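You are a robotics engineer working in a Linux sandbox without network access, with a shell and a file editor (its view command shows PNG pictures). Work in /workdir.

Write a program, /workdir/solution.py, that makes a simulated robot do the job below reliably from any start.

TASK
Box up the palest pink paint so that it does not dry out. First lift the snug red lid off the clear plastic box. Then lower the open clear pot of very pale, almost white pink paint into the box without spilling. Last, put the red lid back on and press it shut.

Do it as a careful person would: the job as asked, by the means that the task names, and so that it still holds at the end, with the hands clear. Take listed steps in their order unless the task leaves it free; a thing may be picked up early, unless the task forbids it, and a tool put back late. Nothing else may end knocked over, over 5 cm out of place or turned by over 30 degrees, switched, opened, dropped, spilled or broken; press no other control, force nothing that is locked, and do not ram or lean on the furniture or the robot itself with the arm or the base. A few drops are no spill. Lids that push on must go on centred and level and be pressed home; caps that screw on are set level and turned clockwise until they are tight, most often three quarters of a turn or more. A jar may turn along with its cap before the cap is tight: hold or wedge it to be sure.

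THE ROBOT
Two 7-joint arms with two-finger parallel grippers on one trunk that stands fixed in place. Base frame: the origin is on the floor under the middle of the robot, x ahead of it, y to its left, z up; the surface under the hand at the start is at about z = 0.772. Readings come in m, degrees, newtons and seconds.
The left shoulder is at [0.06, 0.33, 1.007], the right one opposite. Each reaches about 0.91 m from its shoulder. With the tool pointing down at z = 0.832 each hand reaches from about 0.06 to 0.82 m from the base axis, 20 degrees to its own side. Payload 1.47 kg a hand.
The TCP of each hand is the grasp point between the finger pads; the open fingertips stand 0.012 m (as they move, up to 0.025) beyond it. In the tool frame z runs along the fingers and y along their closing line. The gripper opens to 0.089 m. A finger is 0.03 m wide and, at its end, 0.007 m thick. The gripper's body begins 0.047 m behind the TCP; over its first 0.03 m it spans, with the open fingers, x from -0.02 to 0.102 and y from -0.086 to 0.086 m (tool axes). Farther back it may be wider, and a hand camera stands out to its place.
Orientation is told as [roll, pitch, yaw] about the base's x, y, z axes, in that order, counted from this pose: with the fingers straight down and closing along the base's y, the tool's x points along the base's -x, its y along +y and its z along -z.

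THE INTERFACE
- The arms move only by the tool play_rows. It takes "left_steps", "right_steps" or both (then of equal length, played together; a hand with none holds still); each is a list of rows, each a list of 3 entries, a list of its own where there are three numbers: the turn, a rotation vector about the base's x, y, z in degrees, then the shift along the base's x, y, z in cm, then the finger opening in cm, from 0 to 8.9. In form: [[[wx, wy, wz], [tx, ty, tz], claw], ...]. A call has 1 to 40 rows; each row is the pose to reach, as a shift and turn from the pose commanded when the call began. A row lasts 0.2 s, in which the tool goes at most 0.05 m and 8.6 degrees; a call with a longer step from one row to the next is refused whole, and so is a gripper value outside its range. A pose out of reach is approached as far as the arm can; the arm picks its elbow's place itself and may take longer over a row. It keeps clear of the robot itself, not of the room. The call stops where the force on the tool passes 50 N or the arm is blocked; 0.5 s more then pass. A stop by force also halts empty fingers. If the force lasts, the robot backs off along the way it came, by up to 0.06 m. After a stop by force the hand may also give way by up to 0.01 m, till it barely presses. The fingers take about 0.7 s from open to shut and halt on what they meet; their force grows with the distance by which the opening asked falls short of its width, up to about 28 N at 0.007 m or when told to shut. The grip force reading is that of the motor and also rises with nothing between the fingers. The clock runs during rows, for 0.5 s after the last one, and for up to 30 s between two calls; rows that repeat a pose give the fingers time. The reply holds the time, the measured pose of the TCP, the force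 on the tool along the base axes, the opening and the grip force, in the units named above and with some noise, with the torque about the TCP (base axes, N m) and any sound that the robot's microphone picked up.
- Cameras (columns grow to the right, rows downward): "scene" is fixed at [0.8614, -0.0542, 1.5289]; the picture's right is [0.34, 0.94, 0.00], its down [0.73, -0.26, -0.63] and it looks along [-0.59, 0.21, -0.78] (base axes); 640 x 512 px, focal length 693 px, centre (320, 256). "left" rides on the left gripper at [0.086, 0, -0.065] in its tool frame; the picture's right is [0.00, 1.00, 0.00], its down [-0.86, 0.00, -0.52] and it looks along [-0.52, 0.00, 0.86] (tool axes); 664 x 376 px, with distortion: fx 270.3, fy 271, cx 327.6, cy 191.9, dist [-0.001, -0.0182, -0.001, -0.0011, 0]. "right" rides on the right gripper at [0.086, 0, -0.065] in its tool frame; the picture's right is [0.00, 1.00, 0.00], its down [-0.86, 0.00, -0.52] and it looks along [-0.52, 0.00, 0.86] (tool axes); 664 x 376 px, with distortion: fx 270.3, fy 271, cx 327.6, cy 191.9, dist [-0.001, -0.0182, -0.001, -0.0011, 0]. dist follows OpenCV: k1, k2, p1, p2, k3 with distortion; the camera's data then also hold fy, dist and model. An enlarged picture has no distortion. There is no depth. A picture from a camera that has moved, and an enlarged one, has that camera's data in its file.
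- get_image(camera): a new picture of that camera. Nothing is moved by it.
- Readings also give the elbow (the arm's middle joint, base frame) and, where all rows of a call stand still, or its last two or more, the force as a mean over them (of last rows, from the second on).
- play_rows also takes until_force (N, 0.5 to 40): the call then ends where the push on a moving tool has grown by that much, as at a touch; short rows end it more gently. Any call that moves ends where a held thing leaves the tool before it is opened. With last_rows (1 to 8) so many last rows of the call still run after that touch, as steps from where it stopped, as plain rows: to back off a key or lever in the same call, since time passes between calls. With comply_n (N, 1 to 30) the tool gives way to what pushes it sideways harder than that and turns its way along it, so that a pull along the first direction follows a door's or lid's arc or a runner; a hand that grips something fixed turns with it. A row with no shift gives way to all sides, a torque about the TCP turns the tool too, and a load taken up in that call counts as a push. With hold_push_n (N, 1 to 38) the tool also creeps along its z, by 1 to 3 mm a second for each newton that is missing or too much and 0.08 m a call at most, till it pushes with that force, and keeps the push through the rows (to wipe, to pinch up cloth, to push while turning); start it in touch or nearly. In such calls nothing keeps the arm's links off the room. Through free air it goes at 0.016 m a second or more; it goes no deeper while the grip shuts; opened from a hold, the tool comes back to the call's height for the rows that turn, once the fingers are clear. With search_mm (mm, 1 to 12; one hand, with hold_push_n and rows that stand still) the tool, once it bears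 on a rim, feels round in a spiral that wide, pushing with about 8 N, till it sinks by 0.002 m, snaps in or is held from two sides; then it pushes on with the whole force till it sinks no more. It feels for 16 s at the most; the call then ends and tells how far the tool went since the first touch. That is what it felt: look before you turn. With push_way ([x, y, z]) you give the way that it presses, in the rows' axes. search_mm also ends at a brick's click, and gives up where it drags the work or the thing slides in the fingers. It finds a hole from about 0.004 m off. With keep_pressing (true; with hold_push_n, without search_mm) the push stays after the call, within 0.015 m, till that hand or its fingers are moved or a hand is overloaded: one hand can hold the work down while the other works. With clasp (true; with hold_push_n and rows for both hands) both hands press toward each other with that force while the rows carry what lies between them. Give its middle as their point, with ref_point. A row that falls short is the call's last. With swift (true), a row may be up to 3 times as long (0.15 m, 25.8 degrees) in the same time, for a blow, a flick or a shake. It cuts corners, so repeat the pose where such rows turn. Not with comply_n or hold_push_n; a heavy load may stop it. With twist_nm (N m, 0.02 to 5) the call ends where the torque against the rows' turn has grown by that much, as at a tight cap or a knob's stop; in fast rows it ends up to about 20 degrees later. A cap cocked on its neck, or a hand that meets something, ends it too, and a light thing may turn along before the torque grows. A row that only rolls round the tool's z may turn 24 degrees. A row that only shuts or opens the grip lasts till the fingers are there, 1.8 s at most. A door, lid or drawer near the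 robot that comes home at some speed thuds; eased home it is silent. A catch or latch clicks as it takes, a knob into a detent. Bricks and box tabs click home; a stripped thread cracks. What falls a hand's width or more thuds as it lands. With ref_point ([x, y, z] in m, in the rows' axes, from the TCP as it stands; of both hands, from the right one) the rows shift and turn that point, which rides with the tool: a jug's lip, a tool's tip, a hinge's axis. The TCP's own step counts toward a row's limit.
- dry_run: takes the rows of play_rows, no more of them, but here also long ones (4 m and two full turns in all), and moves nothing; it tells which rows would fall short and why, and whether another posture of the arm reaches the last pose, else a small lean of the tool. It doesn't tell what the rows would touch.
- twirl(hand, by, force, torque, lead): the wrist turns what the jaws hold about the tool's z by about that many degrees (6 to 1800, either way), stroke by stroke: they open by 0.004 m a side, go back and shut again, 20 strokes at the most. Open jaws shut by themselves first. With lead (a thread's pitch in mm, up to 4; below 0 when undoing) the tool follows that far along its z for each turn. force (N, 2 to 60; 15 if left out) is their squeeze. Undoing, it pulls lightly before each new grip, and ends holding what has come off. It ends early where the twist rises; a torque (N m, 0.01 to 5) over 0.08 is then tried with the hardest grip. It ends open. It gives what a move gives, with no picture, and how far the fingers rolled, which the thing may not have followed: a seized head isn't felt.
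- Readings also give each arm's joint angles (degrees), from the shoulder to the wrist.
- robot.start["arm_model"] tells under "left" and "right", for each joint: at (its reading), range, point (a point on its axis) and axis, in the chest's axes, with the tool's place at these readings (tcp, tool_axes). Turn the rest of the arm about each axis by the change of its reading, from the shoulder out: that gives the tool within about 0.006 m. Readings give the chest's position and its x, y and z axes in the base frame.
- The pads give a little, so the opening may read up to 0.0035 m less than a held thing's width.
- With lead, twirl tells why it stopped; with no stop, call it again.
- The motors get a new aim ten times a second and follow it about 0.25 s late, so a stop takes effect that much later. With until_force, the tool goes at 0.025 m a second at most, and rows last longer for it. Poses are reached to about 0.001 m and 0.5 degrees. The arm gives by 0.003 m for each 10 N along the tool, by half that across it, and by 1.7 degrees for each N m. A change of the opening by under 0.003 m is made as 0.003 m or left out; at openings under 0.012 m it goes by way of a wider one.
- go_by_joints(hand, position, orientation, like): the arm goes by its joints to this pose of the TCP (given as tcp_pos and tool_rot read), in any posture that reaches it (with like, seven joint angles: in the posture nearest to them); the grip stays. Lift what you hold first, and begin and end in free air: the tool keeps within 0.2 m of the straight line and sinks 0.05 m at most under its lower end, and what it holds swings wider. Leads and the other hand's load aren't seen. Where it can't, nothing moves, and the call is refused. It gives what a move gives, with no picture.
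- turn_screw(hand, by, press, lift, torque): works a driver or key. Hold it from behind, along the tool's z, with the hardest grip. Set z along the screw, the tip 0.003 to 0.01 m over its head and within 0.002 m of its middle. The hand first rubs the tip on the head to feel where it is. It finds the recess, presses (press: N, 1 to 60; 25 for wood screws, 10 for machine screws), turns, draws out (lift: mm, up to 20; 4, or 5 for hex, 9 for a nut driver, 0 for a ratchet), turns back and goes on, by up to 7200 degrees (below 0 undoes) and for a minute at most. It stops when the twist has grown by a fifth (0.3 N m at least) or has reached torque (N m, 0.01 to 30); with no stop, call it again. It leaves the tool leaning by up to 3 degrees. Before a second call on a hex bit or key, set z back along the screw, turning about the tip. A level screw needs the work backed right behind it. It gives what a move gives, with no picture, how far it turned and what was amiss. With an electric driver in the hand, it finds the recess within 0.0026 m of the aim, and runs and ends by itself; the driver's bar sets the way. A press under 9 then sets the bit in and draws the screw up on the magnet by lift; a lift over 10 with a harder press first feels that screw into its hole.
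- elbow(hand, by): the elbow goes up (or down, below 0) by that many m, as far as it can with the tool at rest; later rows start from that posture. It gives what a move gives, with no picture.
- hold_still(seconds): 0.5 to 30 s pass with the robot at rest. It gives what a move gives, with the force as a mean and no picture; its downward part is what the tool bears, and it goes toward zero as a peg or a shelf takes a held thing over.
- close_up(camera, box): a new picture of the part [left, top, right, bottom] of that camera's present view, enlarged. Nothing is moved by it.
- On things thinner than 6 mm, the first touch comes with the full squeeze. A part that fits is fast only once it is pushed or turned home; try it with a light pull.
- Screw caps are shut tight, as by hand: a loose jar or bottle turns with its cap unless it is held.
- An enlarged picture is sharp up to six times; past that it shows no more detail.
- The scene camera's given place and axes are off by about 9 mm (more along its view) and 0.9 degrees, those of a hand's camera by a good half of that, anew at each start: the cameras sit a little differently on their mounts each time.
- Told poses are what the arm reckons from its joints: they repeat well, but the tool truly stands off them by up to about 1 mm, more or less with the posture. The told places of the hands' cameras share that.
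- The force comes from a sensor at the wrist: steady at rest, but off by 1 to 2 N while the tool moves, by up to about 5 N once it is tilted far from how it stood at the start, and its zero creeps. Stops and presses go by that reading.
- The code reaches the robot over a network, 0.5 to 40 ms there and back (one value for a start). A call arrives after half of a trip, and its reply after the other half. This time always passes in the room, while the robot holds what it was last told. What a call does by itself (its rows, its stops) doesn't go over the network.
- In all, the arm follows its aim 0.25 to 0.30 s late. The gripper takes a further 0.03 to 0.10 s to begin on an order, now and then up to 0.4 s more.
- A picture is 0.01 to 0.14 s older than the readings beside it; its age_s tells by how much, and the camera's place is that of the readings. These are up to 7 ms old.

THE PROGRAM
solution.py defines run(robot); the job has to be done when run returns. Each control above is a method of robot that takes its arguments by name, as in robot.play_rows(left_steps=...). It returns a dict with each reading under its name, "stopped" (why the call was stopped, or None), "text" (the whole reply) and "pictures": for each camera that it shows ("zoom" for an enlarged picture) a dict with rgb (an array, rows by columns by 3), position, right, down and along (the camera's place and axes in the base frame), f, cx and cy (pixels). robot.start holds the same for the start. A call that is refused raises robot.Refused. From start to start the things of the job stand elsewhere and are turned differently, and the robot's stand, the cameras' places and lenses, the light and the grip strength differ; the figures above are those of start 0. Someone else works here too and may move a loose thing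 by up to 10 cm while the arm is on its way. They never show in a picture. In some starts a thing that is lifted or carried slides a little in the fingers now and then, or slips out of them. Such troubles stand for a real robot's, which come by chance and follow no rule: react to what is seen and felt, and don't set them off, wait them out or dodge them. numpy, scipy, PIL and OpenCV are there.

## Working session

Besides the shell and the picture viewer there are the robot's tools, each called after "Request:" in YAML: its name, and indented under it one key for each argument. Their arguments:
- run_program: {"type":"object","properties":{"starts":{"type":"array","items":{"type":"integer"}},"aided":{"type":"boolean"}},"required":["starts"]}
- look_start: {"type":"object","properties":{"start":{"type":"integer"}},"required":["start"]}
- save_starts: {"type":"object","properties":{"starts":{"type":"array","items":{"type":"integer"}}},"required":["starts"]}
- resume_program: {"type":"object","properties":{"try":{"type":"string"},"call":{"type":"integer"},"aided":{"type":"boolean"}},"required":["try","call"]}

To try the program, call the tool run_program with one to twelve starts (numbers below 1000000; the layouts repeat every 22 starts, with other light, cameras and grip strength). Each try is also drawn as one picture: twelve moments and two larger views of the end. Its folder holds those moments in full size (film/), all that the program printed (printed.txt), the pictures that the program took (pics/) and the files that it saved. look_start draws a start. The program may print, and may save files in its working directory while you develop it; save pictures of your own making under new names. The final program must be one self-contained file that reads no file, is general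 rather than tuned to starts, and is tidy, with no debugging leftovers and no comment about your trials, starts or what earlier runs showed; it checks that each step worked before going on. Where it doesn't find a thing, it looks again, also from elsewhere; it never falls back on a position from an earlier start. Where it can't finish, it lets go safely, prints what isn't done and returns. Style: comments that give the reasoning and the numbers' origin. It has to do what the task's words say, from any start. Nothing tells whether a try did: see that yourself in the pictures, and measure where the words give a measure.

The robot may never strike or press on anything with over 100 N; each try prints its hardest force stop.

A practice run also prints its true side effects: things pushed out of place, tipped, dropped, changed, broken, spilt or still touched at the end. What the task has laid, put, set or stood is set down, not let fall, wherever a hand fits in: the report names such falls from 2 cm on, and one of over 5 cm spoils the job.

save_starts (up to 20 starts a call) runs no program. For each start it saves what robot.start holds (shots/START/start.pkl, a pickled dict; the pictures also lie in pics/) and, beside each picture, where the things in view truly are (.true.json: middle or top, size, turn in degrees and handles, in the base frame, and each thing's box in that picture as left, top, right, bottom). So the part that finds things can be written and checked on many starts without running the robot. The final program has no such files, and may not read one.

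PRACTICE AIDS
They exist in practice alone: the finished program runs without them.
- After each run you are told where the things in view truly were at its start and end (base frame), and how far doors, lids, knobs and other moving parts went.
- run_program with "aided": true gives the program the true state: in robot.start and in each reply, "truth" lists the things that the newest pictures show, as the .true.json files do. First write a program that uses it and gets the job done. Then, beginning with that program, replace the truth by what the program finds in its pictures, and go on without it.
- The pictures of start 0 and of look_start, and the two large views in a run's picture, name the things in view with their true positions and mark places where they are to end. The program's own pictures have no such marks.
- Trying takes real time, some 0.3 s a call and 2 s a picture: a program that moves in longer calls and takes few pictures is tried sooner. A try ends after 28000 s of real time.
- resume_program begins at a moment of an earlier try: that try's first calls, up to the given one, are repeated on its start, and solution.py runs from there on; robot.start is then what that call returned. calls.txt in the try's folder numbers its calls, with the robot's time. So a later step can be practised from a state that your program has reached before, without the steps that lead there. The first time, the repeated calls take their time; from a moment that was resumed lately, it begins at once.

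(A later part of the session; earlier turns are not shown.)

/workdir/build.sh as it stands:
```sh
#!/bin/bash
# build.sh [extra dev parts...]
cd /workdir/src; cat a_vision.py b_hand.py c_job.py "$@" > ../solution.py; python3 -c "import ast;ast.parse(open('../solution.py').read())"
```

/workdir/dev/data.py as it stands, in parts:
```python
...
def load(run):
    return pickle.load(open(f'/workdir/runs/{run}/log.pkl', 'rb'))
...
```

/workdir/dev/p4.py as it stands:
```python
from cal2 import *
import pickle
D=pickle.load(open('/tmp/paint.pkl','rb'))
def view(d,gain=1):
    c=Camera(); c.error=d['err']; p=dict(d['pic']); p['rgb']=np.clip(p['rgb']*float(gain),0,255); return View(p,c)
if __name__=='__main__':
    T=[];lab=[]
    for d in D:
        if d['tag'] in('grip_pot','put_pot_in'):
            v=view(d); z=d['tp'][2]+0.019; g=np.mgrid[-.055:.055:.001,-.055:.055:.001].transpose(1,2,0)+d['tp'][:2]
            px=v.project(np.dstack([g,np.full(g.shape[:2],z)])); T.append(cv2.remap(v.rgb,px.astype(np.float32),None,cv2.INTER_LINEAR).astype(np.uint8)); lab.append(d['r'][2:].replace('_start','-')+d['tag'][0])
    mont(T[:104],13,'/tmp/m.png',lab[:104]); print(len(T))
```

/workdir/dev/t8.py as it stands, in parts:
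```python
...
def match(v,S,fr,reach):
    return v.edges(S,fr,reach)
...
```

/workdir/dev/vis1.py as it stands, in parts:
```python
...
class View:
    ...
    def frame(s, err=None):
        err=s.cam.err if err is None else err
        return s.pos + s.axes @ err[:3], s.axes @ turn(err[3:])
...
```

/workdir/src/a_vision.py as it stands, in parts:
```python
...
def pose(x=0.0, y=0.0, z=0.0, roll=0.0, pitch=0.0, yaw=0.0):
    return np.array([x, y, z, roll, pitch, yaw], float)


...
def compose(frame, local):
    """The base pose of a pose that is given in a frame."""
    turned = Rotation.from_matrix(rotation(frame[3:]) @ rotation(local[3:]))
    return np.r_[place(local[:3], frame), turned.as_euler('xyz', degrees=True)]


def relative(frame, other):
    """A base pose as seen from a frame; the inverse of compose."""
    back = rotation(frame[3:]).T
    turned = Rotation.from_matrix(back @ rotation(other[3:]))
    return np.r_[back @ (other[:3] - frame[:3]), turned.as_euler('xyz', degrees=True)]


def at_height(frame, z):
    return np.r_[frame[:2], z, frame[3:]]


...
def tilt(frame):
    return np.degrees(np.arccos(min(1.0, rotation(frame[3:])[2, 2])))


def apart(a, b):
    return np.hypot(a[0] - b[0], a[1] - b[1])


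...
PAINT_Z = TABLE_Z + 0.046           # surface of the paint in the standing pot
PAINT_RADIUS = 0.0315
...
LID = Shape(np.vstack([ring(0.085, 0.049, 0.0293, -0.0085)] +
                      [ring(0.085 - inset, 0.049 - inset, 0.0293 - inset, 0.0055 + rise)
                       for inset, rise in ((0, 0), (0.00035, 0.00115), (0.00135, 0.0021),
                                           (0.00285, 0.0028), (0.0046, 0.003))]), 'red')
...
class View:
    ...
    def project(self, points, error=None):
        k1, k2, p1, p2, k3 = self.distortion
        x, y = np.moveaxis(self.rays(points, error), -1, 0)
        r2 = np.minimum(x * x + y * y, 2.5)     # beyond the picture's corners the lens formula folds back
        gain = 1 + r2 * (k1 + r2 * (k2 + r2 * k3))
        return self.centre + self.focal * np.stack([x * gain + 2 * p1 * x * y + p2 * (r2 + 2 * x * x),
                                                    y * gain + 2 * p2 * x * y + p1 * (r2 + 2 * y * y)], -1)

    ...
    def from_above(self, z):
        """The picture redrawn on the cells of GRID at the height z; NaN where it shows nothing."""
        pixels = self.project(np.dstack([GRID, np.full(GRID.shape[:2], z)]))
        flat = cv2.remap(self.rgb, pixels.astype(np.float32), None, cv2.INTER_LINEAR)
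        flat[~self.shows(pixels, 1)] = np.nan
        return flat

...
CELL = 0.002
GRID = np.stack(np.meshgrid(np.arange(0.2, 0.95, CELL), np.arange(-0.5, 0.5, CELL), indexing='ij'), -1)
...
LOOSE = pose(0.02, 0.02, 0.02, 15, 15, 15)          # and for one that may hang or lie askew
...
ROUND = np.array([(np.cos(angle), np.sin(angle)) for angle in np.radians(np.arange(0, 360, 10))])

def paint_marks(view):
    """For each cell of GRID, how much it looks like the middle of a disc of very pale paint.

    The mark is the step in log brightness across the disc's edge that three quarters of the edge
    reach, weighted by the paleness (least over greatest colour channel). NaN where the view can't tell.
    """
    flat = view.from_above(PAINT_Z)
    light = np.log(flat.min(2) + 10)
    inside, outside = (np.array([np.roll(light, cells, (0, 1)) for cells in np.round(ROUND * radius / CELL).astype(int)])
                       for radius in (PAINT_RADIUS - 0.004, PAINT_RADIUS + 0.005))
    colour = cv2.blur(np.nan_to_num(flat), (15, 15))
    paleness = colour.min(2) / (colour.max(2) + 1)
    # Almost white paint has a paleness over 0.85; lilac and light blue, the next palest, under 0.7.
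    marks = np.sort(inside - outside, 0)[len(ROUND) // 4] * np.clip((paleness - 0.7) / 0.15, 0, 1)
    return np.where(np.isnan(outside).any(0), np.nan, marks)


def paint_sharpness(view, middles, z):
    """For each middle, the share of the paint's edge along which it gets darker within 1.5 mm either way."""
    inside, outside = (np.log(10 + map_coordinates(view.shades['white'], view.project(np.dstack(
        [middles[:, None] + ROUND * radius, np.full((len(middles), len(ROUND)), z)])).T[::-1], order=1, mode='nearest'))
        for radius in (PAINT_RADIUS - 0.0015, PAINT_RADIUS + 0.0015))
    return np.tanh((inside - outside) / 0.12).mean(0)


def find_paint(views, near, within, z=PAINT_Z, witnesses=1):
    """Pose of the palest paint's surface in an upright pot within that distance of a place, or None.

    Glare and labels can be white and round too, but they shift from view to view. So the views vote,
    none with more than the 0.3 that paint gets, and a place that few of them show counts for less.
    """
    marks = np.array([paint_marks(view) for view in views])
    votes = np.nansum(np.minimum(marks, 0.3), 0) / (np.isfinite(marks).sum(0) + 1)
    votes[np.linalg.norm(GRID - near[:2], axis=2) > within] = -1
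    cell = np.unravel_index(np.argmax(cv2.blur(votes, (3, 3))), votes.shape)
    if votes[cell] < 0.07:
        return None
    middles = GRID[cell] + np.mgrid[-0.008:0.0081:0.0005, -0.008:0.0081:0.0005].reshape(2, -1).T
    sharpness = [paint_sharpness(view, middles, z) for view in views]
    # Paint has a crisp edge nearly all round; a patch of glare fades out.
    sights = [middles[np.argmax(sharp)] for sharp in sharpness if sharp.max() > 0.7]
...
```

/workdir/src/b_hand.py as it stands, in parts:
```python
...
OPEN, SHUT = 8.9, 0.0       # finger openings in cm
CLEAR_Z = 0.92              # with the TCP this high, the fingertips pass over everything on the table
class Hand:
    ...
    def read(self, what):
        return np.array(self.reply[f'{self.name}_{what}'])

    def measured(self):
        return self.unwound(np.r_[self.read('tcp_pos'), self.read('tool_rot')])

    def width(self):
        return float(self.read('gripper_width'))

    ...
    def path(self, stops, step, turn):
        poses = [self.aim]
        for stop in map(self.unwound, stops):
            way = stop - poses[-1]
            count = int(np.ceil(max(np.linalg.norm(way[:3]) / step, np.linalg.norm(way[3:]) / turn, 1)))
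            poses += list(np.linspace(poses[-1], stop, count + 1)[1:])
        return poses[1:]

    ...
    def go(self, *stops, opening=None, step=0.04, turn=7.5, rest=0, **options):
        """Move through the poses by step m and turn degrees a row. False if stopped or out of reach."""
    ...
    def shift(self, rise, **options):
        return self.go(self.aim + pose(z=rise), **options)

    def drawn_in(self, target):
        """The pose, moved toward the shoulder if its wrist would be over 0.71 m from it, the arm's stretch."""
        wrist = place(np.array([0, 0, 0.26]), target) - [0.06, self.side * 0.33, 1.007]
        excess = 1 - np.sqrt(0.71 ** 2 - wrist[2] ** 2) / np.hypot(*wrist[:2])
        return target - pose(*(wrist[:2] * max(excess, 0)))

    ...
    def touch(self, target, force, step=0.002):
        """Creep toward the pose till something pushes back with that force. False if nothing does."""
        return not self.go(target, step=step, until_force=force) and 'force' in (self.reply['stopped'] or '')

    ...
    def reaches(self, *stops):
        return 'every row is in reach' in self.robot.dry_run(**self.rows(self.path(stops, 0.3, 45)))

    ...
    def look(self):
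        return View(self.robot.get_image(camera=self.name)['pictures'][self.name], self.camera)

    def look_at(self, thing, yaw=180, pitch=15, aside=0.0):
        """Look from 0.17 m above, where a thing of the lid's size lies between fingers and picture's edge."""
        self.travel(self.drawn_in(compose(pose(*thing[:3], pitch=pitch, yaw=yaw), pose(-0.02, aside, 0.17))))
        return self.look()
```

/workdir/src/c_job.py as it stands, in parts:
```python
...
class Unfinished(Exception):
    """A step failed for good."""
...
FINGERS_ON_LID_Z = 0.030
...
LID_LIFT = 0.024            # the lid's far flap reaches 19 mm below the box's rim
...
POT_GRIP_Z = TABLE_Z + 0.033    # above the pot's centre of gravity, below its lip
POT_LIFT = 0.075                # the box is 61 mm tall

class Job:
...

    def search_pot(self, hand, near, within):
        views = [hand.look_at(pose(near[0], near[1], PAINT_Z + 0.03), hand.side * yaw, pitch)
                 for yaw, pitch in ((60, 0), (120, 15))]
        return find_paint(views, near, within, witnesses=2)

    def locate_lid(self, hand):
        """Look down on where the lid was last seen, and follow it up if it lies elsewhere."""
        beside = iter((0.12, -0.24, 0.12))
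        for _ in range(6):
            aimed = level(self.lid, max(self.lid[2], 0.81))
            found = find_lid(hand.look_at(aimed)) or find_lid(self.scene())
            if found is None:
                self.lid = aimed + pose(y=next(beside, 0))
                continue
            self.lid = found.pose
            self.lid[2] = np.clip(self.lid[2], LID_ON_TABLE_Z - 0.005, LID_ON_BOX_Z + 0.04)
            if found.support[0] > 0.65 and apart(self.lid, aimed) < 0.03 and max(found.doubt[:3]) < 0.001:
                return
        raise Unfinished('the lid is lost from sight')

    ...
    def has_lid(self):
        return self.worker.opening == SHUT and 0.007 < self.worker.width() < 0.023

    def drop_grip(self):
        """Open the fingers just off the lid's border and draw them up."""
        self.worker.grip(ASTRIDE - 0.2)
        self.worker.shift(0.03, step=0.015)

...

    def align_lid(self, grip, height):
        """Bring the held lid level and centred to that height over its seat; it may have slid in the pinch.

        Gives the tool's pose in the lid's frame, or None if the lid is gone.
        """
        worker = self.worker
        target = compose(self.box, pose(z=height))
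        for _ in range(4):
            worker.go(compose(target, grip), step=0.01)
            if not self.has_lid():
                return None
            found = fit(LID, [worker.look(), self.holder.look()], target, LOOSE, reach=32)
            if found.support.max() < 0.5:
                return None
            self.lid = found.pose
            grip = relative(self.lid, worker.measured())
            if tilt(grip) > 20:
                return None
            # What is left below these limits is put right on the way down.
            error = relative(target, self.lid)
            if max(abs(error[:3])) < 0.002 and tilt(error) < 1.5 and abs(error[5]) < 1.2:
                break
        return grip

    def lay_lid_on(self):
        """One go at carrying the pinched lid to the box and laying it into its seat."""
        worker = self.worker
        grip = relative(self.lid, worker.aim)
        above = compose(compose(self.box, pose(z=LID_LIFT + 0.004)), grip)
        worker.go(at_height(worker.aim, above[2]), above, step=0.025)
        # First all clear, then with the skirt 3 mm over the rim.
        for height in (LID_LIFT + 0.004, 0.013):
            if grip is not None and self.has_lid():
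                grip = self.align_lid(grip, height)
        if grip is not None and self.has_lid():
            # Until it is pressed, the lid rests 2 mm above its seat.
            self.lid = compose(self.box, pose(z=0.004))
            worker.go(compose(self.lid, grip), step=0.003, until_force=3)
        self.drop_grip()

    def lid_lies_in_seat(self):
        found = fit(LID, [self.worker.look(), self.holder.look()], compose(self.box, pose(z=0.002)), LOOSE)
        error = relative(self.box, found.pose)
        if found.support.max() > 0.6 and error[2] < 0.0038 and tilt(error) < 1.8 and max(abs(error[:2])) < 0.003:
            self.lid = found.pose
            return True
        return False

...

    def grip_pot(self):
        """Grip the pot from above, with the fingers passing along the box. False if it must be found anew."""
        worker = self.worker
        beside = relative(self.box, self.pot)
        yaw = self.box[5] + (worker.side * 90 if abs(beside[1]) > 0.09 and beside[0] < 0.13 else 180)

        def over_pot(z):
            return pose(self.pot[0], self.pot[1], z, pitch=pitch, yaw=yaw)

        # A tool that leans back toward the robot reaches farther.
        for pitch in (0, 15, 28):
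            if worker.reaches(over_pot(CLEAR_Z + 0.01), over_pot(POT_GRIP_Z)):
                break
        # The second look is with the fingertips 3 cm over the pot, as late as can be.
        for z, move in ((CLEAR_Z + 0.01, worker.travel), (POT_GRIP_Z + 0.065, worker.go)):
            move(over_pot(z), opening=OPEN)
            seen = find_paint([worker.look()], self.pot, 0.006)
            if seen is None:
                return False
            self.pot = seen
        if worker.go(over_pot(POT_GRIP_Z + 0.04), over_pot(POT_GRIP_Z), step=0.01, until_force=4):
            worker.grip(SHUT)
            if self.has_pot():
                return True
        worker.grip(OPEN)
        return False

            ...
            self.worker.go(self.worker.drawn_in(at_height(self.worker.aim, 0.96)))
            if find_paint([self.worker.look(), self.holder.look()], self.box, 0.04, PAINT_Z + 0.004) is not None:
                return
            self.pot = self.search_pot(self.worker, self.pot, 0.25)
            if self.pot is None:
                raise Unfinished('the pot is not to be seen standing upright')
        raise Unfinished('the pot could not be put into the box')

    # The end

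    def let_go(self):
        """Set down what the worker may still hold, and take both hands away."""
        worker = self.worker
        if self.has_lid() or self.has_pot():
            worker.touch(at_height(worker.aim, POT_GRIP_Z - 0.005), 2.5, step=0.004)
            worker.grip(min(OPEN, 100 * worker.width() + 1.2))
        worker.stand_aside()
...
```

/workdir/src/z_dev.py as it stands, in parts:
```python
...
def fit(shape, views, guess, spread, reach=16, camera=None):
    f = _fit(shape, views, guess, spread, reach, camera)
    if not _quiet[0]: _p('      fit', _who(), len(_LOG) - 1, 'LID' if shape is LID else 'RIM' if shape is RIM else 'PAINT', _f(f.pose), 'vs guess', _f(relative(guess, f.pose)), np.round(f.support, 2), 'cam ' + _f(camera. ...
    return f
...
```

View /tmp/m.png

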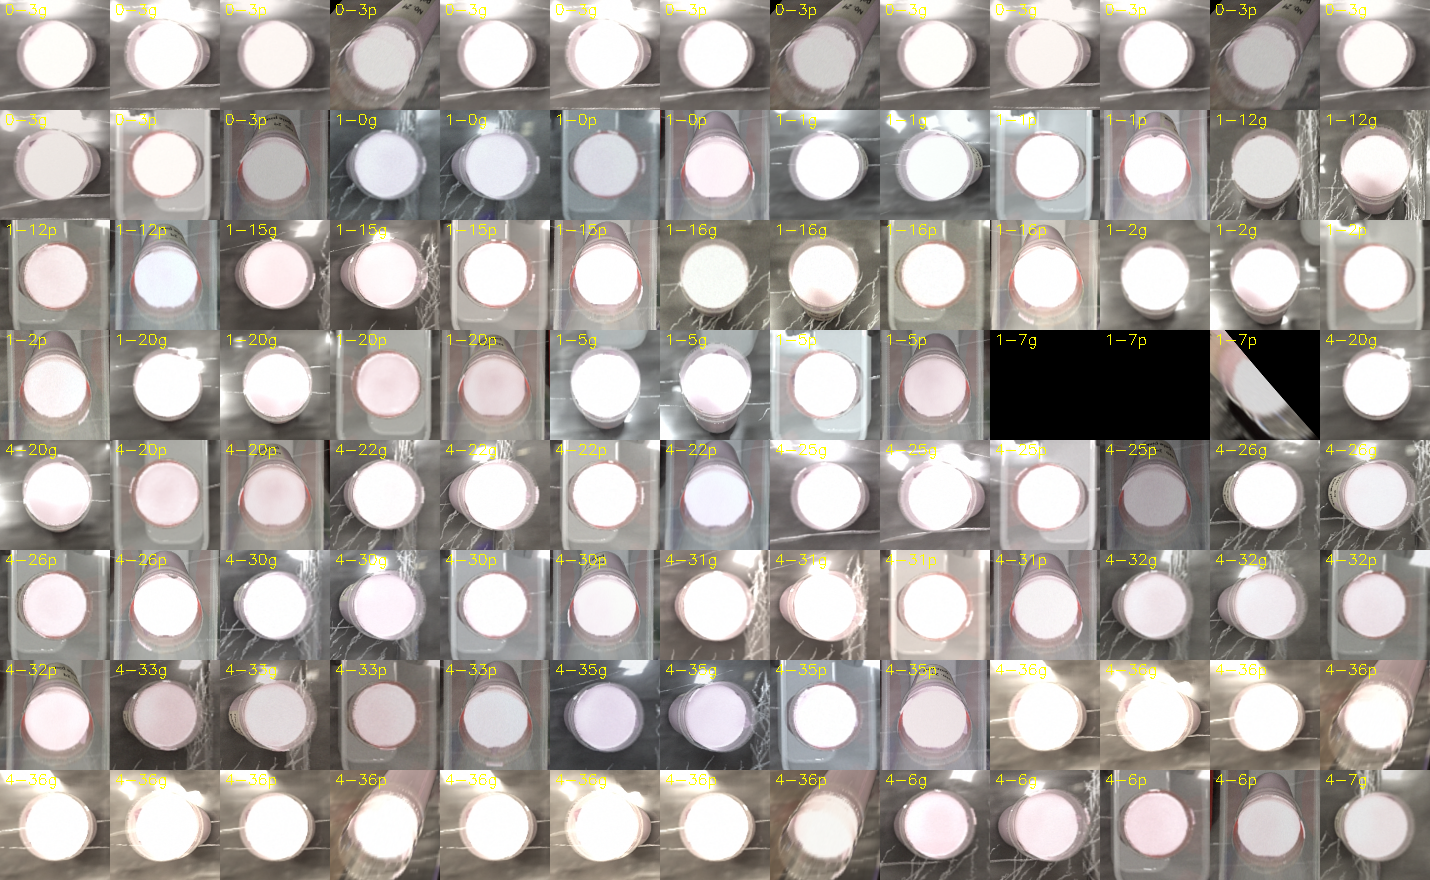

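```bash
cd /workdir/dev; cat > p5.py <<'E'
from p4 import *
from multiprocessing import Pool
from scipy.ndimage import maximum_filter
def marks(view,outs,q):
    flat = view.from_above(PAINT_Z)
    light = np.log(flat.min(2) + 10)
    R=lambda radius: np.array([np.roll(light, cells, (0, 1)) for cells in np.round(ROUND * radius / CELL).astype(int)])
    inside=R(0.0275); outside=np.min([R(o) for o in outs],0)
    colour = cv2.blur(np.nan_to_num(flat), (15, 15))
    paleness = colour.min(2) / (colour.max(2) + 1)
    m = np.sort(inside - outside, 0)[q] * np.clip((paleness - 0.7) / 0.15, 0, 1)
    return np.where(np.isnan(outside).any(0), np.nan, m)
def sharp(view, middles, z):
    radii=np.arange(0.030,0.0376,0.0015)
    S=np.array([np.log(10 + map_coordinates(view.shades['white'], view.project(np.dstack(
        [middles[:, None] + ROUND * radius, np.full((len(middles), len(ROUND)), z)])).T[::-1], order=1, mode='nearest')) for radius in radii])
    F=S[:-2]-S[2:]
    out=[np.tanh(F[0]/.12).mean(0),np.tanh(F[0]/.05).mean(0),np.tanh(F.max(0)/.12).mean(0),np.tanh(F/.12).mean(1).max(0),np.tanh(F/.05).mean(1).max(0), (np.tanh(F[0]/.12).mean(0)+np.tanh((S[0]-S[4])/.12).mean(0))/2]
    return [(o.max(),middles[o.argmax()]) for o in out]
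OFF=np.mgrid[-0.008:0.0081:0.001, -0.008:0.0081:0.001].reshape(2, -1).T
def one(a):
    d,g=a; v=view(d,g); dist=np.linalg.norm(GRID-d['tp'][:2],axis=2); res=dict(r=d['r'],i=d['i'],tag=d['tag'],g=g,cam=d['cam'])
    M=[marks(v,(0.0365,),9),marks(v,(0.041,),9),marks(v,(0.0365,0.042),9)]
    res['tm']=[np.nanmax(m[dist<.006]) if np.isfinite(m[dist<.006]).any() else np.nan for m in M]
    S=sharp(v,d['tp'][:2]+OFF,d['tp'][2]+.019); res['ts']=[s[0] for s in S]; res['te']=[np.linalg.norm(s[1]-d['tp'][:2]) for s in S]
    near=np.linalg.norm(GRID-d['lid'][:2],axis=2)<0.35
    m=np.nan_to_num(M[2]); m[(dist<.03)|~near]=0; c=np.unravel_index(m.argmax(),m.shape)
    res['fm']=[np.nanmax(np.where((dist<.03)|~near,0,np.nan_to_num(x))) for x in M]; res['fs']=[s[0] for s in sharp(v,GRID[c]+OFF,PAINT_Z)]; res['fp']=GRID[c]
    return res
if __name__=='__main__':
    R=Pool(2).map(one,[(d,g) for d in D for g in (1,1.25) if d['tag']!='put_pot_in'],8); pickle.dump(R,open('/tmp/p5.pkl','wb'))
E
time python3 p5.py 2>&1 | tail -3; cat > p6.py <<'E'
import pickle,numpy as np
np.set_printoptions(suppress=True,precision=2,linewidth=200)
R=pickle.load(open('/tmp/p5.pkl','rb'))
for g in (1,1.25):
  for tags in (('grip_pot',),('calibrate','search_pot')):
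    Q=[r for r in R if r['g']==g and r['tag'] in tags and np.isfinite(r['tm']).all()]
    print('gain',g,tags,len(Q))
    for k,qs in (('tm',(0,5,15,50)),('fm',(50,90,100)),('ts',(0,5,15,50)),('fs',(50,90,100)),('te',(50,95))):
        A=np.array([r[k] for r in Q])*(1000 if k=='te' else 1); print(' ',k,*[np.percentile(A,q,axis=0) for q in qs])
E
python3 p6.py
```

```text
gain 1 ('grip_pot',) 52
  tm [0.08 0.25 0.26] [0.15 0.3  0.31] [0.24 0.34 0.39] [0.38 0.56 0.6 ]
  fm [0.11 0.17 0.21] [0.15 0.21 0.27] [0.23 0.27 0.29]
  ts [0.59 0.74 0.84 0.76 0.84 0.61] [0.7  0.82 0.87 0.78 0.86 0.7 ] [0.79 0.89 0.95 0.83 0.92 0.84] [0.92 0.98 0.99 0.94 1.   0.93]
  fs [0.49 0.63 0.75 0.52 0.66 0.53] [0.57 0.74 0.87 0.57 0.75 0.61] [0.61 0.86 0.91 0.61 0.86 0.7 ]
  te [1.41 1.41 3.86 3.   3.16 1.41] [3.   3.16 6.19 5.04 6.08 4.21]
gain 1 ('calibrate', 'search_pot') 110
  tm [-0.01 -0.09  0.02] [0.24 0.38 0.42] [0.29 0.45 0.5 ] [0.38 0.59 0.64]
  fm [0.11 0.16 0.2 ] [0.13 0.2  0.26] [0.19 0.32 0.42]
  ts [0.49 0.6  0.76 0.49 0.6  0.46] [0.61 0.78 0.89 0.78 0.9  0.74] [0.79 0.91 0.94 0.86 0.98 0.87] [0.88 0.97 0.98 0.94 1.   0.93]
  fs [0.5  0.63 0.75 0.53 0.66 0.53] [0.59 0.73 0.88 0.61 0.76 0.65] [0.66 0.8  0.95 0.69 0.82 0.69]
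  te [2.12 2.12 3.16 4.   4.12 2.24] [4.12 4.76 6.91 8.06 8.94 4.12]
gain 1.25 ('grip_pot',) 52
  tm [0.   0.04 0.05] [0.   0.09 0.1 ] [0.07 0.23 0.24] [0.23 0.4  0.44]
  fm [0.1  0.14 0.18] [0.14 0.2  0.26] [0.23 0.27 0.28]
  ts [0.39 0.42 0.57 0.54 0.62 0.44] [0.4  0.43 0.63 0.6  0.71 0.45] [0.44 0.5  0.81 0.76 0.83 0.5 ] [0.72 0.84 0.94 0.85 0.92 0.79]
  fs [0.49 0.62 0.75 0.51 0.64 0.5 ] [0.56 0.72 0.85 0.57 0.73 0.59] [0.61 0.83 0.89 0.61 0.83 0.66]
  te [1.41 1.41 3.61 4.12 4.   2.  ] [7.79 8.72 6.36 6.   6.   9.16]
gain 1.25 ('calibrate', 'search_pot') 110
  tm [-0.01 -0.09  0.02] [0.06 0.24 0.27] [0.13 0.29 0.34] [0.31 0.49 0.55]
  fm [0.11 0.16 0.2 ] [0.16 0.23 0.27] [0.22 0.41 0.49]
  ts [0.38 0.45 0.72 0.5  0.6  0.46] [0.44 0.51 0.77 0.69 0.8  0.51] [0.49 0.57 0.85 0.76 0.89 0.57] [0.72 0.86 0.96 0.91 0.99 0.81]
  fs [0.51 0.62 0.75 0.54 0.66 0.54] [0.65 0.78 0.87 0.68 0.81 0.67] [0.7  0.87 0.95 0.87 0.96 0.72]
  te [2.24 2.24 3.16 4.   4.   2.24] [8.94 8.6  7.07 8.06 8.76 8.76]
real	2m0.907s
user	3m28.185s
sys	0m28.020s
```

```bash
cd /workdir/dev; cat > q1.py <<'E'
import pickle,re,glob,numpy as np
np.set_printoptions(suppress=True,precision=1,linewidth=200,floatmode='fixed')
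for r in ('024_start7','024_start26','024_start22','024_start25'):
    S=pickle.load(open(f'/workdir/runs/{r}/states.pkl','rb')); print(r); last=None
    for l in open(f'/workdir/runs/{r}/trace.txt'):
        m=re.match(r'\s*(\d+)\s+\S+ (\w+) ([lr]) \[(.*?)\]',l)
        if m and m.group(2) in('lay_lid_on','align_lid') and int(m.group(1)) in S:
            a=S[int(m.group(1))]['hands']['left' if m.group(3)=='l' else 'right'][0].copy(); a[:3]*=1000
            v=np.array(m.group(4).split(),float); e=v-a; e[5]=(e[5]+180)%360-180
            print('  ',m.group(2),'move',None if last is None else a-last,'err',e,'STOP' in l); last=a
E
python3 q1.py; for s in 6 7 20 22 25 26 30 31 32 33 35; do grep -A4 "lay_lid_on" ../runs/024_start$s/trace.txt | grep -E "TRUE|lay_lid" | tail -4 | cut -c1-110 | tr '\n' '|' | sed 's/  */ /g'; echo; done
```

```text
024_start7
   lay_lid_on move None err [-0.2  0.6 -0.0 -0.4 -0.1  0.1] False
   align_lid move [0.0 0.0 0.0 0.0 0.0 0.0] err [ 0.1  0.5 -0.0 -0.4 -0.1  0.1] False
   align_lid move [ -0.2   1.4 -14.9   0.4  -0.3  -0.1] err [ 0.1  0.5 -0.8 -0.5  0.4  0.2] False
   lay_lid_on move [ 0.5  0.1 -3.8 -0.5  0.4  0.2] err [0.0 0.0 0.0 0.0 0.0 0.0] True
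   lay_lid_on move [ 0.4 -1.5 18.8  0.1  0.2  0.1] err [-0.3  0.9 -0.6 -0.3 -0.3 -0.1] False
   align_lid move [0.0 0.0 0.0 0.0 0.0 0.0] err [-0.2  0.7 -0.4 -0.2 -0.3 -0.1] False
   align_lid move [-0.2  1.6  0.2  1.2 -0.9 -0.1] err [-0.4 -0.3  0.3  0.1  0.1 -0.1] False
   align_lid move [ -0.0  -0.1 -14.9   0.0  -0.0  -0.1] err [-0.2 -0.0 -0.3 -0.0  0.1  0.1] False
   lay_lid_on move [-0.1 -0.5 -8.7 -0.2  0.2  0.2] err [ 0.0  0.2  0.3 -0.3 -0.2 -0.2] False
024_start26
   lay_lid_on move None err [-0.1 -0.6 -0.1 -0.2 -0.3 -0.2] False
   align_lid move [0.0 0.0 0.0 0.0 0.0 0.0] err [ 0.2 -0.3 -0.1 -0.2 -0.2 -0.1] False
   align_lid move [  0.2   1.7 -15.8   0.8  -0.3  -0.3] err [ 0.5 -0.3 -0.6 -0.2  0.1 -0.2] False
   lay_lid_on move [ 0.4 -2.0 15.2 -0.8  0.2  0.1] err [ 0.4 -0.1 -0.2  0.0 -0.2 -0.2] False
   align_lid move [0.0 0.0 0.0 0.0 0.0 0.0] err [ 0.4 -0.3 -0.1  0.0 -0.2 -0.2] False
   align_lid move [-0.5  2.2 -0.0  1.6 -0.3  0.0] err [-0.5  0.0 -0.3 -0.2  0.1 -0.3] False
   align_lid move [ -0.0  -0.1 -15.1  -0.1  -0.1  -0.0] err [ 0.2  0.1  0.2 -0.1  0.2 -0.3] False
024_start22
   lay_lid_on move None err [-0.4  0.4  0.2 -0.2  0.1 -0.2] False
   align_lid move [0.0 0.0 0.0 0.0 0.0 0.0] err [-0.1  0.1  0.1 -0.2  0.1 -0.1] False
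   align_lid move [-0.0  1.8  1.7  3.7 -0.2  0.0] err [-0.5 -0.5  0.1  0.1  0.1 -0.2] False
   align_lid move [  0.3  -0.4 -15.1  -0.1  -0.2  -0.1] err [-0.0 -0.0 -0.0  0.2  0.2 -0.0] False
   lay_lid_on move [-0.2 -0.2 -8.4 -0.3  0.1  0.2] err [ 0.1  0.4  0.6  0.1  0.2 -0.2] False
024_start25
   lay_lid_on move None err [-0.1 -0.7 -0.1 -0.0 -0.1  0.1] False
   align_lid move [0.0 0.0 0.0 0.0 0.0 0.0] err [ 0.2 -0.7 -0.4  0.1 -0.1  0.1] False
   align_lid move [ -0.1  -1.8 -15.8  -0.5  -0.1   1.0] err [-0.3 -1.0 -0.4 -0.0 -0.3 -0.2] False
   lay_lid_on move [-0.1  0.0 -8.6  0.1 -0.2 -0.2] err [ 0.2 -0.3 -0.4 -0.1 -0.2 -0.0] False
 TRUE lid [0.481, -0.048, 0.86] yaw 1.0 tilt 0| 87 110.9 lay_lid_on l [482.1 -5.5 869.6 0.5 -0.3 179.7] F [0.0, -0.1, -0.2] w 0.012 STOP stopped in row 3 (le| TRUE lid [0.481, -0.048, 0.84] yaw 0.0 tilt 1| TRUE lid [0.481, -0.049, 0.833] yaw -1.0 tilt 0|
 TRUE lid [0.481, 0.0, 0.857] yaw 0.0 tilt 1|104 121.5 lay_lid_on l [482.0 42.8 866.0 1.3 -1.0 -179.5] F [0.1, -0.2, -0.2] w 0.012 | TRUE lid [0.48, 0.0, 0.836] yaw 0.0 tilt 0| TRUE lid [0.481, -0.001, 0.833] yaw 0.0 tilt 0|
 TRUE lid [0.579, 0.052, 0.859] yaw 0.0 tilt 0| 82 105.4 lay_lid_on r [578.1 8.3 870.4 0.3 0.0 -179.4] F [-0.1, 0.0, 0.0] w 0.012 STOP stopped in row 4 (righ| TRUE lid [0.579, 0.051, 0.84] yaw 0.0 tilt 1| TRUE lid [0.58, 0.05, 0.833] yaw 0.0 tilt 0|
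 TRUE lid [0.481, 0.053, 0.855] yaw -1.0 tilt 3| 84 108.3 lay_lid_on l [481.6 96.3 867.2 3.5 -0.1 179.5] F [0.1, 0.1, -0.3] w 0.012 | TRUE lid [0.481, 0.052, 0.836] yaw -1.0 tilt 0| TRUE lid [0.481, 0.052, 0.833] yaw 0.0 tilt 0|
 73 102.0 lay_lid_on r [582.4 -42.6 889.9 0.2 0.1 179.7] F [0.0, 0.0, -0.4] w 0.012 | TRUE lid [0.581, 0.0, 0.859] yaw 0.0 tilt 0| 80 105.2 lay_lid_on r [582.5 -44.0 865.1 -0.3 -0.2 -179.6] F [0.2, 0.2, -0.4] w 0.012 | TRUE lid [0.581, -0.001, 0.835] yaw 0.0 tilt 1|
 73 105.6 lay_lid_on l [581.3 42.1 888.1 0.0 -0.3 -179.9] F [-0.5, -0.1, -0.7] w 0.0119 | TRUE lid [0.581, -0.001, 0.859] yaw 0.0 tilt 0| 92 119.6 lay_lid_on l [582.3 42.2 887.5 0.1 -0.3 179.9] F [0.4, 0.0, -0.1] w 0.0119 | TRUE lid [0.581, -0.001, 0.858] yaw 0.0 tilt 0|
 TRUE lid [0.48, -0.001, 0.859] yaw 0.0 tilt 0| 80 109.6 lay_lid_on l [482.4 42.5 870.2 0.6 -0.1 -179.4] F [-0.2, 0.2, -0.5] w 0.012 STOP stopped in row 3 (l| TRUE lid [0.481, -0.001, 0.841] yaw 1.0 tilt 1| TRUE lid [0.481, -0.001, 0.833] yaw 0.0 tilt 0|
 73 104.2 lay_lid_on l [481.8 42.3 889.6 -0.1 -0.2 179.8] F [0.2, -0.2, -0.1] w 0.012 | TRUE lid [0.479, 0.0, 0.86] yaw 0.0 tilt 0| 80 107.4 lay_lid_on l [482.5 43.2 864.7 -0.2 -0.6 -179.5] F [0.6, -0.6, -0.5] w 0.012 | TRUE lid [0.48, 0.0, 0.835] yaw 1.0 tilt 1|
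 TRUE lid [0.48, 0.0, 0.859] yaw -1.0 tilt 0| 80 107.7 lay_lid_on l [479.6 43.6 865.5 -0.6 0.4 179.7] F [-0.2, 0.1, -0.3] w 0.0121 | TRUE lid [0.48, 0.001, 0.836] yaw 0.0 tilt 1| TRUE lid [0.48, 0.001, 0.833] yaw 0.0 tilt 0|
 TRUE lid [0.48, 0.0, 0.86] yaw 0.0 tilt 1| 80 105.3 lay_lid_on l [480.0 43.6 871.4 -0.4 0.0 179.7] F [0.3, 0.4, -0.9] w 0.012 STOP stopped in row 3 (lef| TRUE lid [0.48, 0.001, 0.841] yaw 0.0 tilt 0| TRUE lid [0.48, 0.001, 0.833] yaw 0.0 tilt 0|
 73 106.7 lay_lid_on l [532.0 -8.4 889.5 0.2 -0.5 -179.0] F [0.0, -0.3, -0.3] w 0.012 | TRUE lid [0.531, -0.051, 0.858] yaw 1.0 tilt 2| 83 110.9 lay_lid_on l [532.1 -6.7 864.7 2.5 -0.1 -179.6] F [-0.2, -0.3, -0.3] w 0.012 | TRUE lid [0.531, -0.05, 0.835] yaw 0.0 tilt 0|
```

```bash
cd /workdir; cat > dev/ed.py <<'E'
class F:
    def __init__(s,p): s.p='/workdir/src/'+p; s.s=open(s.p).read()
    def sub(s,a,b):
        assert s.s.count(a)==1,(s.s.count(a),a); s.s=s.s.replace(a,b)
    def between(s,a,b,new):
        i=s.s.index(a); j=s.s.index(b,i) if b else len(s.s); s.s=s.s[:i]+new+s.s[j:]
    def save(s): open(s.p,'w').write(s.s)
E
python3 - <<'E'
import sys; sys.path.insert(0,'/workdir/dev')
from ed import F
f=F('a_vision.py')
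f.between('def paint_marks(',None,'''def paint_marks(view):
    """For each cell of GRID, how much it looks like the middle of a disc of very pale paint; NaN if out of sight.

    The mark is the step in log brightness from the paint to the table beyond the pot's lip that three
    quarters of the way round reach. Paint makes a step of 0.3 or more, and nothing counts for more.
    """
    flat = view.from_above(PAINT_Z)
    light = np.log(flat.min(2) + 10)
    inside, outside = (np.array([np.roll(light, cells, (0, 1)) for cells in np.rint(ROUND * radius / CELL).astype(int)])
                       for radius in (PAINT_RADIUS - 0.004, PAINT_RADIUS + 0.0095))
    step = np.minimum(np.sort(inside - outside, 0)[len(ROUND) // 4] / 0.3, 1)
    # Least over greatest colour channel: over 0.85 for almost white paint, under 0.7 for lilac and light blue.
    colour = cv2.blur(np.nan_to_num(flat), (15, 15))
    paleness = colour.min(2) / (colour.max(2) + 1)
    return np.where(np.isnan(outside).any(0), np.nan, step * np.clip((paleness - 0.7) / 0.15, 0, 1))


def paint_edges(view, middles, z):
    """For circles round each middle, the share of the way round along which it gets darker within 3 mm.

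    The first circle is the paint's edge. Three wider ones follow: a bright picture shows the pot's lip white too.
    """
    light = []
    for radius in PAINT_RADIUS + 0.0015 * np.arange(-1, 5):
        circles = np.dstack([middles[:, None] + ROUND * radius, np.full((len(middles), len(ROUND)), z)])
        light.append(np.log(10 + map_coordinates(view.shades['white'], view.project(circles).T[::-1], order=1)))
    return np.tanh(np.subtract(light[:-2], light[2:]) / 0.12).mean(1)


def find_paint(views, near, within, z=PAINT_Z, witnesses=1):
    """Pose of the palest paint's surface in an upright pot within that distance of a place, or None.

    Glare and labels can be white and round too, but they shift from view to view.
    So the views vote, and a place that few of them show counts for less.
    """
    marks = np.array([paint_marks(view) for view in views])
    votes = cv2.blur(np.nansum(marks, 0) / (np.isfinite(marks).sum(0) + 1), (5, 5))
    votes[np.linalg.norm(GRID - near[:2], axis=2) > within] = -1
    cell = np.unravel_index(np.argmax(votes), votes.shape)
    if votes[cell] < 0.12:
        return None
    middles = GRID[cell] + np.mgrid[-0.008:0.0081:0.0005, -0.008:0.0081:0.0005].reshape(2, -1).T
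    edges = [paint_edges(view, middles, z) for view, mark in zip(views, marks) if mark[cell] > 0.1]
    # Paint has a crisp edge nearly all round; a patch of glare fades out.
    sights = [middles[np.argmax(edge[0])] for edge in edges if edge.max() > 0.62]
    return pose(*np.median(sights, 0), z) if len(sights) >= witnesses else None
''')
f.save()
E
cd dev; cat > p7.py <<'E'
from p4 import *
from multiprocessing import Pool
from itertools import groupby
def one(a):
    r,g=a; Q=[d for d in D if d['r']==r]; out=[]
    def t(name,ds,near,w,k,z=PAINT_Z):
        f=find_paint([view(d,g) for d in ds],near,w,z,witnesses=k); e=None if f is None else np.linalg.norm(f[:2]-ds[-1]['tp'][:2])*1000
        out.append('%s:%s'%(name,'-' if e is None else '%.0f'%e))
    C=[d for d in Q if d['tag']=='calibrate'][-6:]
    t('survey',C,C[0]['lid'],.5,2); t('L',C[:3],C[0]['lid'],.5,2); t('R',C[3:],C[0]['lid'],.5,2)
    for d in [d for d in Q if d['tag']=='grip_pot'][:4]: t('g',[d],d['tp'],.006,1)
    S=[d for d in Q if d['tag']=='search_pot']
    for k in range(0,len(S),2): t('s',S[k:k+2],S[k]['tp'],.25,2)
    S=[d for d in Q if d['tag']=='put_pot_in']
    for k in range(0,len(S),2): t('in',S[k:k+2],S[k]['lid'],.04,1,PAINT_Z+.004)
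    return r[2:]+' '+' '.join(out)
if __name__=='__main__':
    runs=sorted({d['r'] for d in D})
    for g in (1,1.25):
        print(g); print('\n'.join(Pool(2).map(one,[(r,g) for r in runs])))
E
python3 p7.py
```

```text
1
0_start3 survey:1 L:1 R:2 g:1 g:1 g:1 g:1 s:1 s:1 s:1 in:- in:- in:- in:2
1_start0 survey:4 L:3 R:- g:1 g:1 s:2 in:1
1_start1 survey:1 L:- R:1 g:3 g:3 in:1
1_start12 survey:2 L:2 R:- g:2 g:2 in:1
1_start15 survey:2 L:3 R:1 g:1 g:1 in:1
1_start16 survey:0 L:0 R:- g:1 g:1 in:1
1_start2 survey:4 L:- R:4 g:3 g:4 in:1
1_start20 survey:0 L:- R:1 g:3 g:2 in:1
1_start5 survey:2 L:2 R:2 g:1 g:1 in:1
1_start6 survey:3 L:2 R:4
1_start7 survey:1 L:1 R:2 g:- s:- in:-
4_start20 survey:1 L:- R:2 g:3 g:3 in:2
4_start22 survey:1 L:1 R:- g:1 g:0 in:0
4_start25 survey:1 L:0 R:1 g:4 g:4 in:2
4_start26 survey:2 L:2 R:3 g:1 g:1 in:1
4_start30 survey:2 L:1 R:3 g:0 g:1 in:1
4_start31 survey:2 L:2 R:2 g:1 g:1 in:2
4_start32 survey:2 L:2 R:- g:2 g:1 in:3
4_start33 survey:1 L:1 R:3 g:0 g:1 in:1
4_start35 survey:2 L:1 R:3 g:2 g:1 in:1
4_start36 survey:3 L:3 R:3 g:2 g:3 g:2 g:3 s:2 s:2 s:2 in:- in:- in:-
4_start6 survey:1 L:1 R:1 g:0 g:2 in:2
4_start7 survey:1 L:1 R:1 g:1 g:2 in:3
1.25
0_start3 survey:1 L:1 R:7 g:0 g:- g:1 g:- s:2 s:1 s:3 in:- in:- in:- in:4
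1_start0 survey:4 L:4 R:- g:1 g:1 s:5 in:2
1_start1 survey:2 L:- R:4 g:2 g:2 in:1
1_start12 survey:2 L:3 R:- g:2 g:2 in:1
1_start15 survey:2 L:2 R:1 g:1 g:1 in:1
1_start16 survey:4 L:5 R:- g:1 g:3 in:1
1_start2 survey:4 L:- R:10 g:4 g:4 in:1
1_start20 survey:1 L:- R:5 g:0 g:0 in:1
1_start5 survey:6 L:2 R:12 g:5 g:0 in:1
1_start6 survey:3 L:3 R:5
1_start7 survey:2 L:2 R:2 g:- s:- in:-
4_start20 survey:3 L:- R:6 g:2 g:2 in:2
4_start22 survey:1 L:1 R:- g:1 g:1 in:0
4_start25 survey:1 L:0 R:3 g:4 g:- in:1
4_start26 survey:1 L:1 R:3 g:0 g:0 in:0
4_start30 survey:2 L:2 R:3 g:1 g:1 in:1
4_start31 survey:2 L:5 R:2 g:9 g:- in:2
4_start32 survey:2 L:2 R:- g:1 g:1 in:3
4_start33 survey:1 L:1 R:3 g:0 g:1 in:0
4_start35 survey:2 L:2 R:3 g:2 g:2 in:1
4_start36 survey:10 L:3 R:11 g:8 g:- g:7 g:- s:7 s:5 s:5 in:- in:- in:-
4_start6 survey:1 L:1 R:1 g:1 g:1 in:2
4_start7 survey:1 L:1 R:1 g:1 g:2 in:3
```

```bash
cd /workdir; python3 - <<'E'
import sys; sys.path.insert(0,'/workdir/dev')
from ed import F
f=F('c_job.py')
f.sub("POT_LIFT = 0.075                # the box is 61 mm tall","POT_LIFT = 0.08                 # the box is 61 mm tall, and the pot may sag in the grip")
f.between('    def align_lid(','    def lid_lies_in_seat(','''    def align_lid(self, grip, height):
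        """Bring the held lid level and centred to that height over its seat; it may have slid in the pinch.

        Takes and gives the tool's pose in the lid's frame.
        """
        worker = self.worker
        target = compose(self.box, pose(z=height))
        for _ in range(4):
            worker.go(compose(target, grip), step=0.025)
            if not self.has_lid():
                break
            found = fit(LID, [worker.look(), self.holder.look()], target, LOOSE, reach=32)
            seen_grip = relative(found.pose, worker.measured())
            if found.support.max() < 0.3 or tilt(seen_grip) > 20:    # the fingers hide up to half of the outline
                break
            grip = seen_grip
            # The arm itself misses its aim by up to 1 mm and half a degree.
            error = relative(target, found.pose)
            if max(abs(error[:2])) < 0.001 and abs(error[2]) < 0.002 and tilt(error) < 1.5 and abs(error[5]) < 0.7:
                break
        return grip

    def lay_lid_on(self):
        """One go at carrying the pinched lid to the box and laying it into its seat."""
        worker = self.worker
        grip = relative(self.lid, worker.aim)
        worker.go(at_height(worker.aim, self.box[2] + LID_LIFT + FINGERS_ON_LID_Z), step=0.025)
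        # First all clear, then with the skirt 3 mm over the rim.
        for height in (LID_LIFT + 0.004, 0.013):
            if self.has_lid():
                grip = self.align_lid(grip, height)
        if self.has_lid():
            # Until it is pressed, the lid rests 2 mm above its seat.
            self.lid = compose(self.box, pose(z=0.004))
            worker.touch(compose(self.lid, grip), 3, step=0.003)
        self.drop_grip()

''')
f.between('    def grip_pot(','    # The end','''    def grip_pot(self, dazzled):
        """Grip the pot from above, with the fingers passing along the box. False if it must be found anew."""
        worker = self.worker
        beside = relative(self.box, self.pot)
        yaw = self.box[5] + (worker.side * 90 if abs(beside[1]) > 0.09 and beside[0] < 0.13 else 180)

        def over_pot(z):
            return pose(self.pot[0], self.pot[1], z, pitch=pitch, yaw=yaw)

        # A tool that leans back toward the robot reaches farther.
        for pitch in (0, 15, 28):
            if worker.reaches(over_pot(CLEAR_Z + 0.01), over_pot(POT_GRIP_Z)):
                break
        # The second look is with the fingertips 3 cm over the pot, as late as can be.
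        for z, move in ((CLEAR_Z + 0.01, worker.travel), (POT_GRIP_Z + 0.065, worker.go)):
            if not move(over_pot(z), opening=OPEN):
                return False
            seen = find_paint([worker.look()], self.pot, 0.006)
            if seen is not None:
                self.pot = seen
            elif not dazzled:
                return False
        if worker.go(over_pot(POT_GRIP_Z + 0.04), over_pot(POT_GRIP_Z), step=0.01, until_force=4):
            worker.grip(SHUT)
            if self.has_pot():
                return True
        worker.grip(OPEN)
        return False

    def has_pot(self):
        return self.worker.opening == SHUT and 0.055 < self.worker.width() < 0.072     # it tapers from 68 mm

    def lower_pot_in(self):
        """Carry the gripped pot upright and slowly over the rim. True if it was felt to land on the box's floor."""
        worker = self.worker
        lifted, sink = worker.aim + pose(z=POT_LIFT), pose(z=POT_LIFT + 0.008)
        # The fingers go along the box, where they have room, and 12 mm away from the holder.
        spot = compose(self.box, pose(0.012))
        above = pose(*spot[:2], lifted[2], pitch=lifted[4], yaw=spot[5] + worker.side * 90)
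        landed = (worker.go(lifted, above, step=0.012, turn=4.5) and worker.touch(above - sink, 3, step=0.005)
                  and worker.aim[2] < POT_GRIP_Z + 0.025 and self.has_pot())
        if self.has_pot() and not landed:   # caught on something: back to where it stood
            worker.go(at_height(worker.aim, lifted[2]), lifted, step=0.012, turn=4.5)
            worker.touch(lifted - sink, 3, step=0.005)
        worker.grip(8.2)
        worker.shift(0.06, step=0.02)
        return landed

    def put_pot_in(self):
        worker = self.worker
        dazzled = False
        for _ in range(6):
            landed = self.grip_pot(dazzled) and self.lower_pot_in()
            worker.go(worker.drawn_in(at_height(worker.aim, 0.96)))
            if landed or find_paint([worker.look(), self.holder.look()], self.box, 0.04, PAINT_Z + 0.004) is not None:
                return
            found = self.search_pot(worker, self.pot, 0.25)
            if found is None:
                raise Unfinished('the pot is not to be seen standing upright')
            # If it stands where it did, only glare can have hidden it from straight above.
            dazzled = apart(found, self.pot) < 0.005
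            self.pot = found
        raise Unfinished('the pot could not be put into the box')

''')
f.between('    def search_pot(','    def locate_lid(','''    def search_pot(self, hand, near, within):
        """Look round a place from more and more sides and from higher up, till two views agree on the pot."""
        views = []
        for yaw, pitch, rise in ((60, 0, 0.03), (120, 15, 0.03), (180, 20, 0.08), (0, 0, 0.1)):
            views.append(hand.look_at(pose(near[0], near[1], PAINT_Z + rise), hand.side * yaw, pitch))
            found = find_paint(views, near, within, witnesses=2)
            if found is not None:
                return found
        return None

''')
f.save()
E
./build.sh z_dev.py
```

```text
(no output)
```

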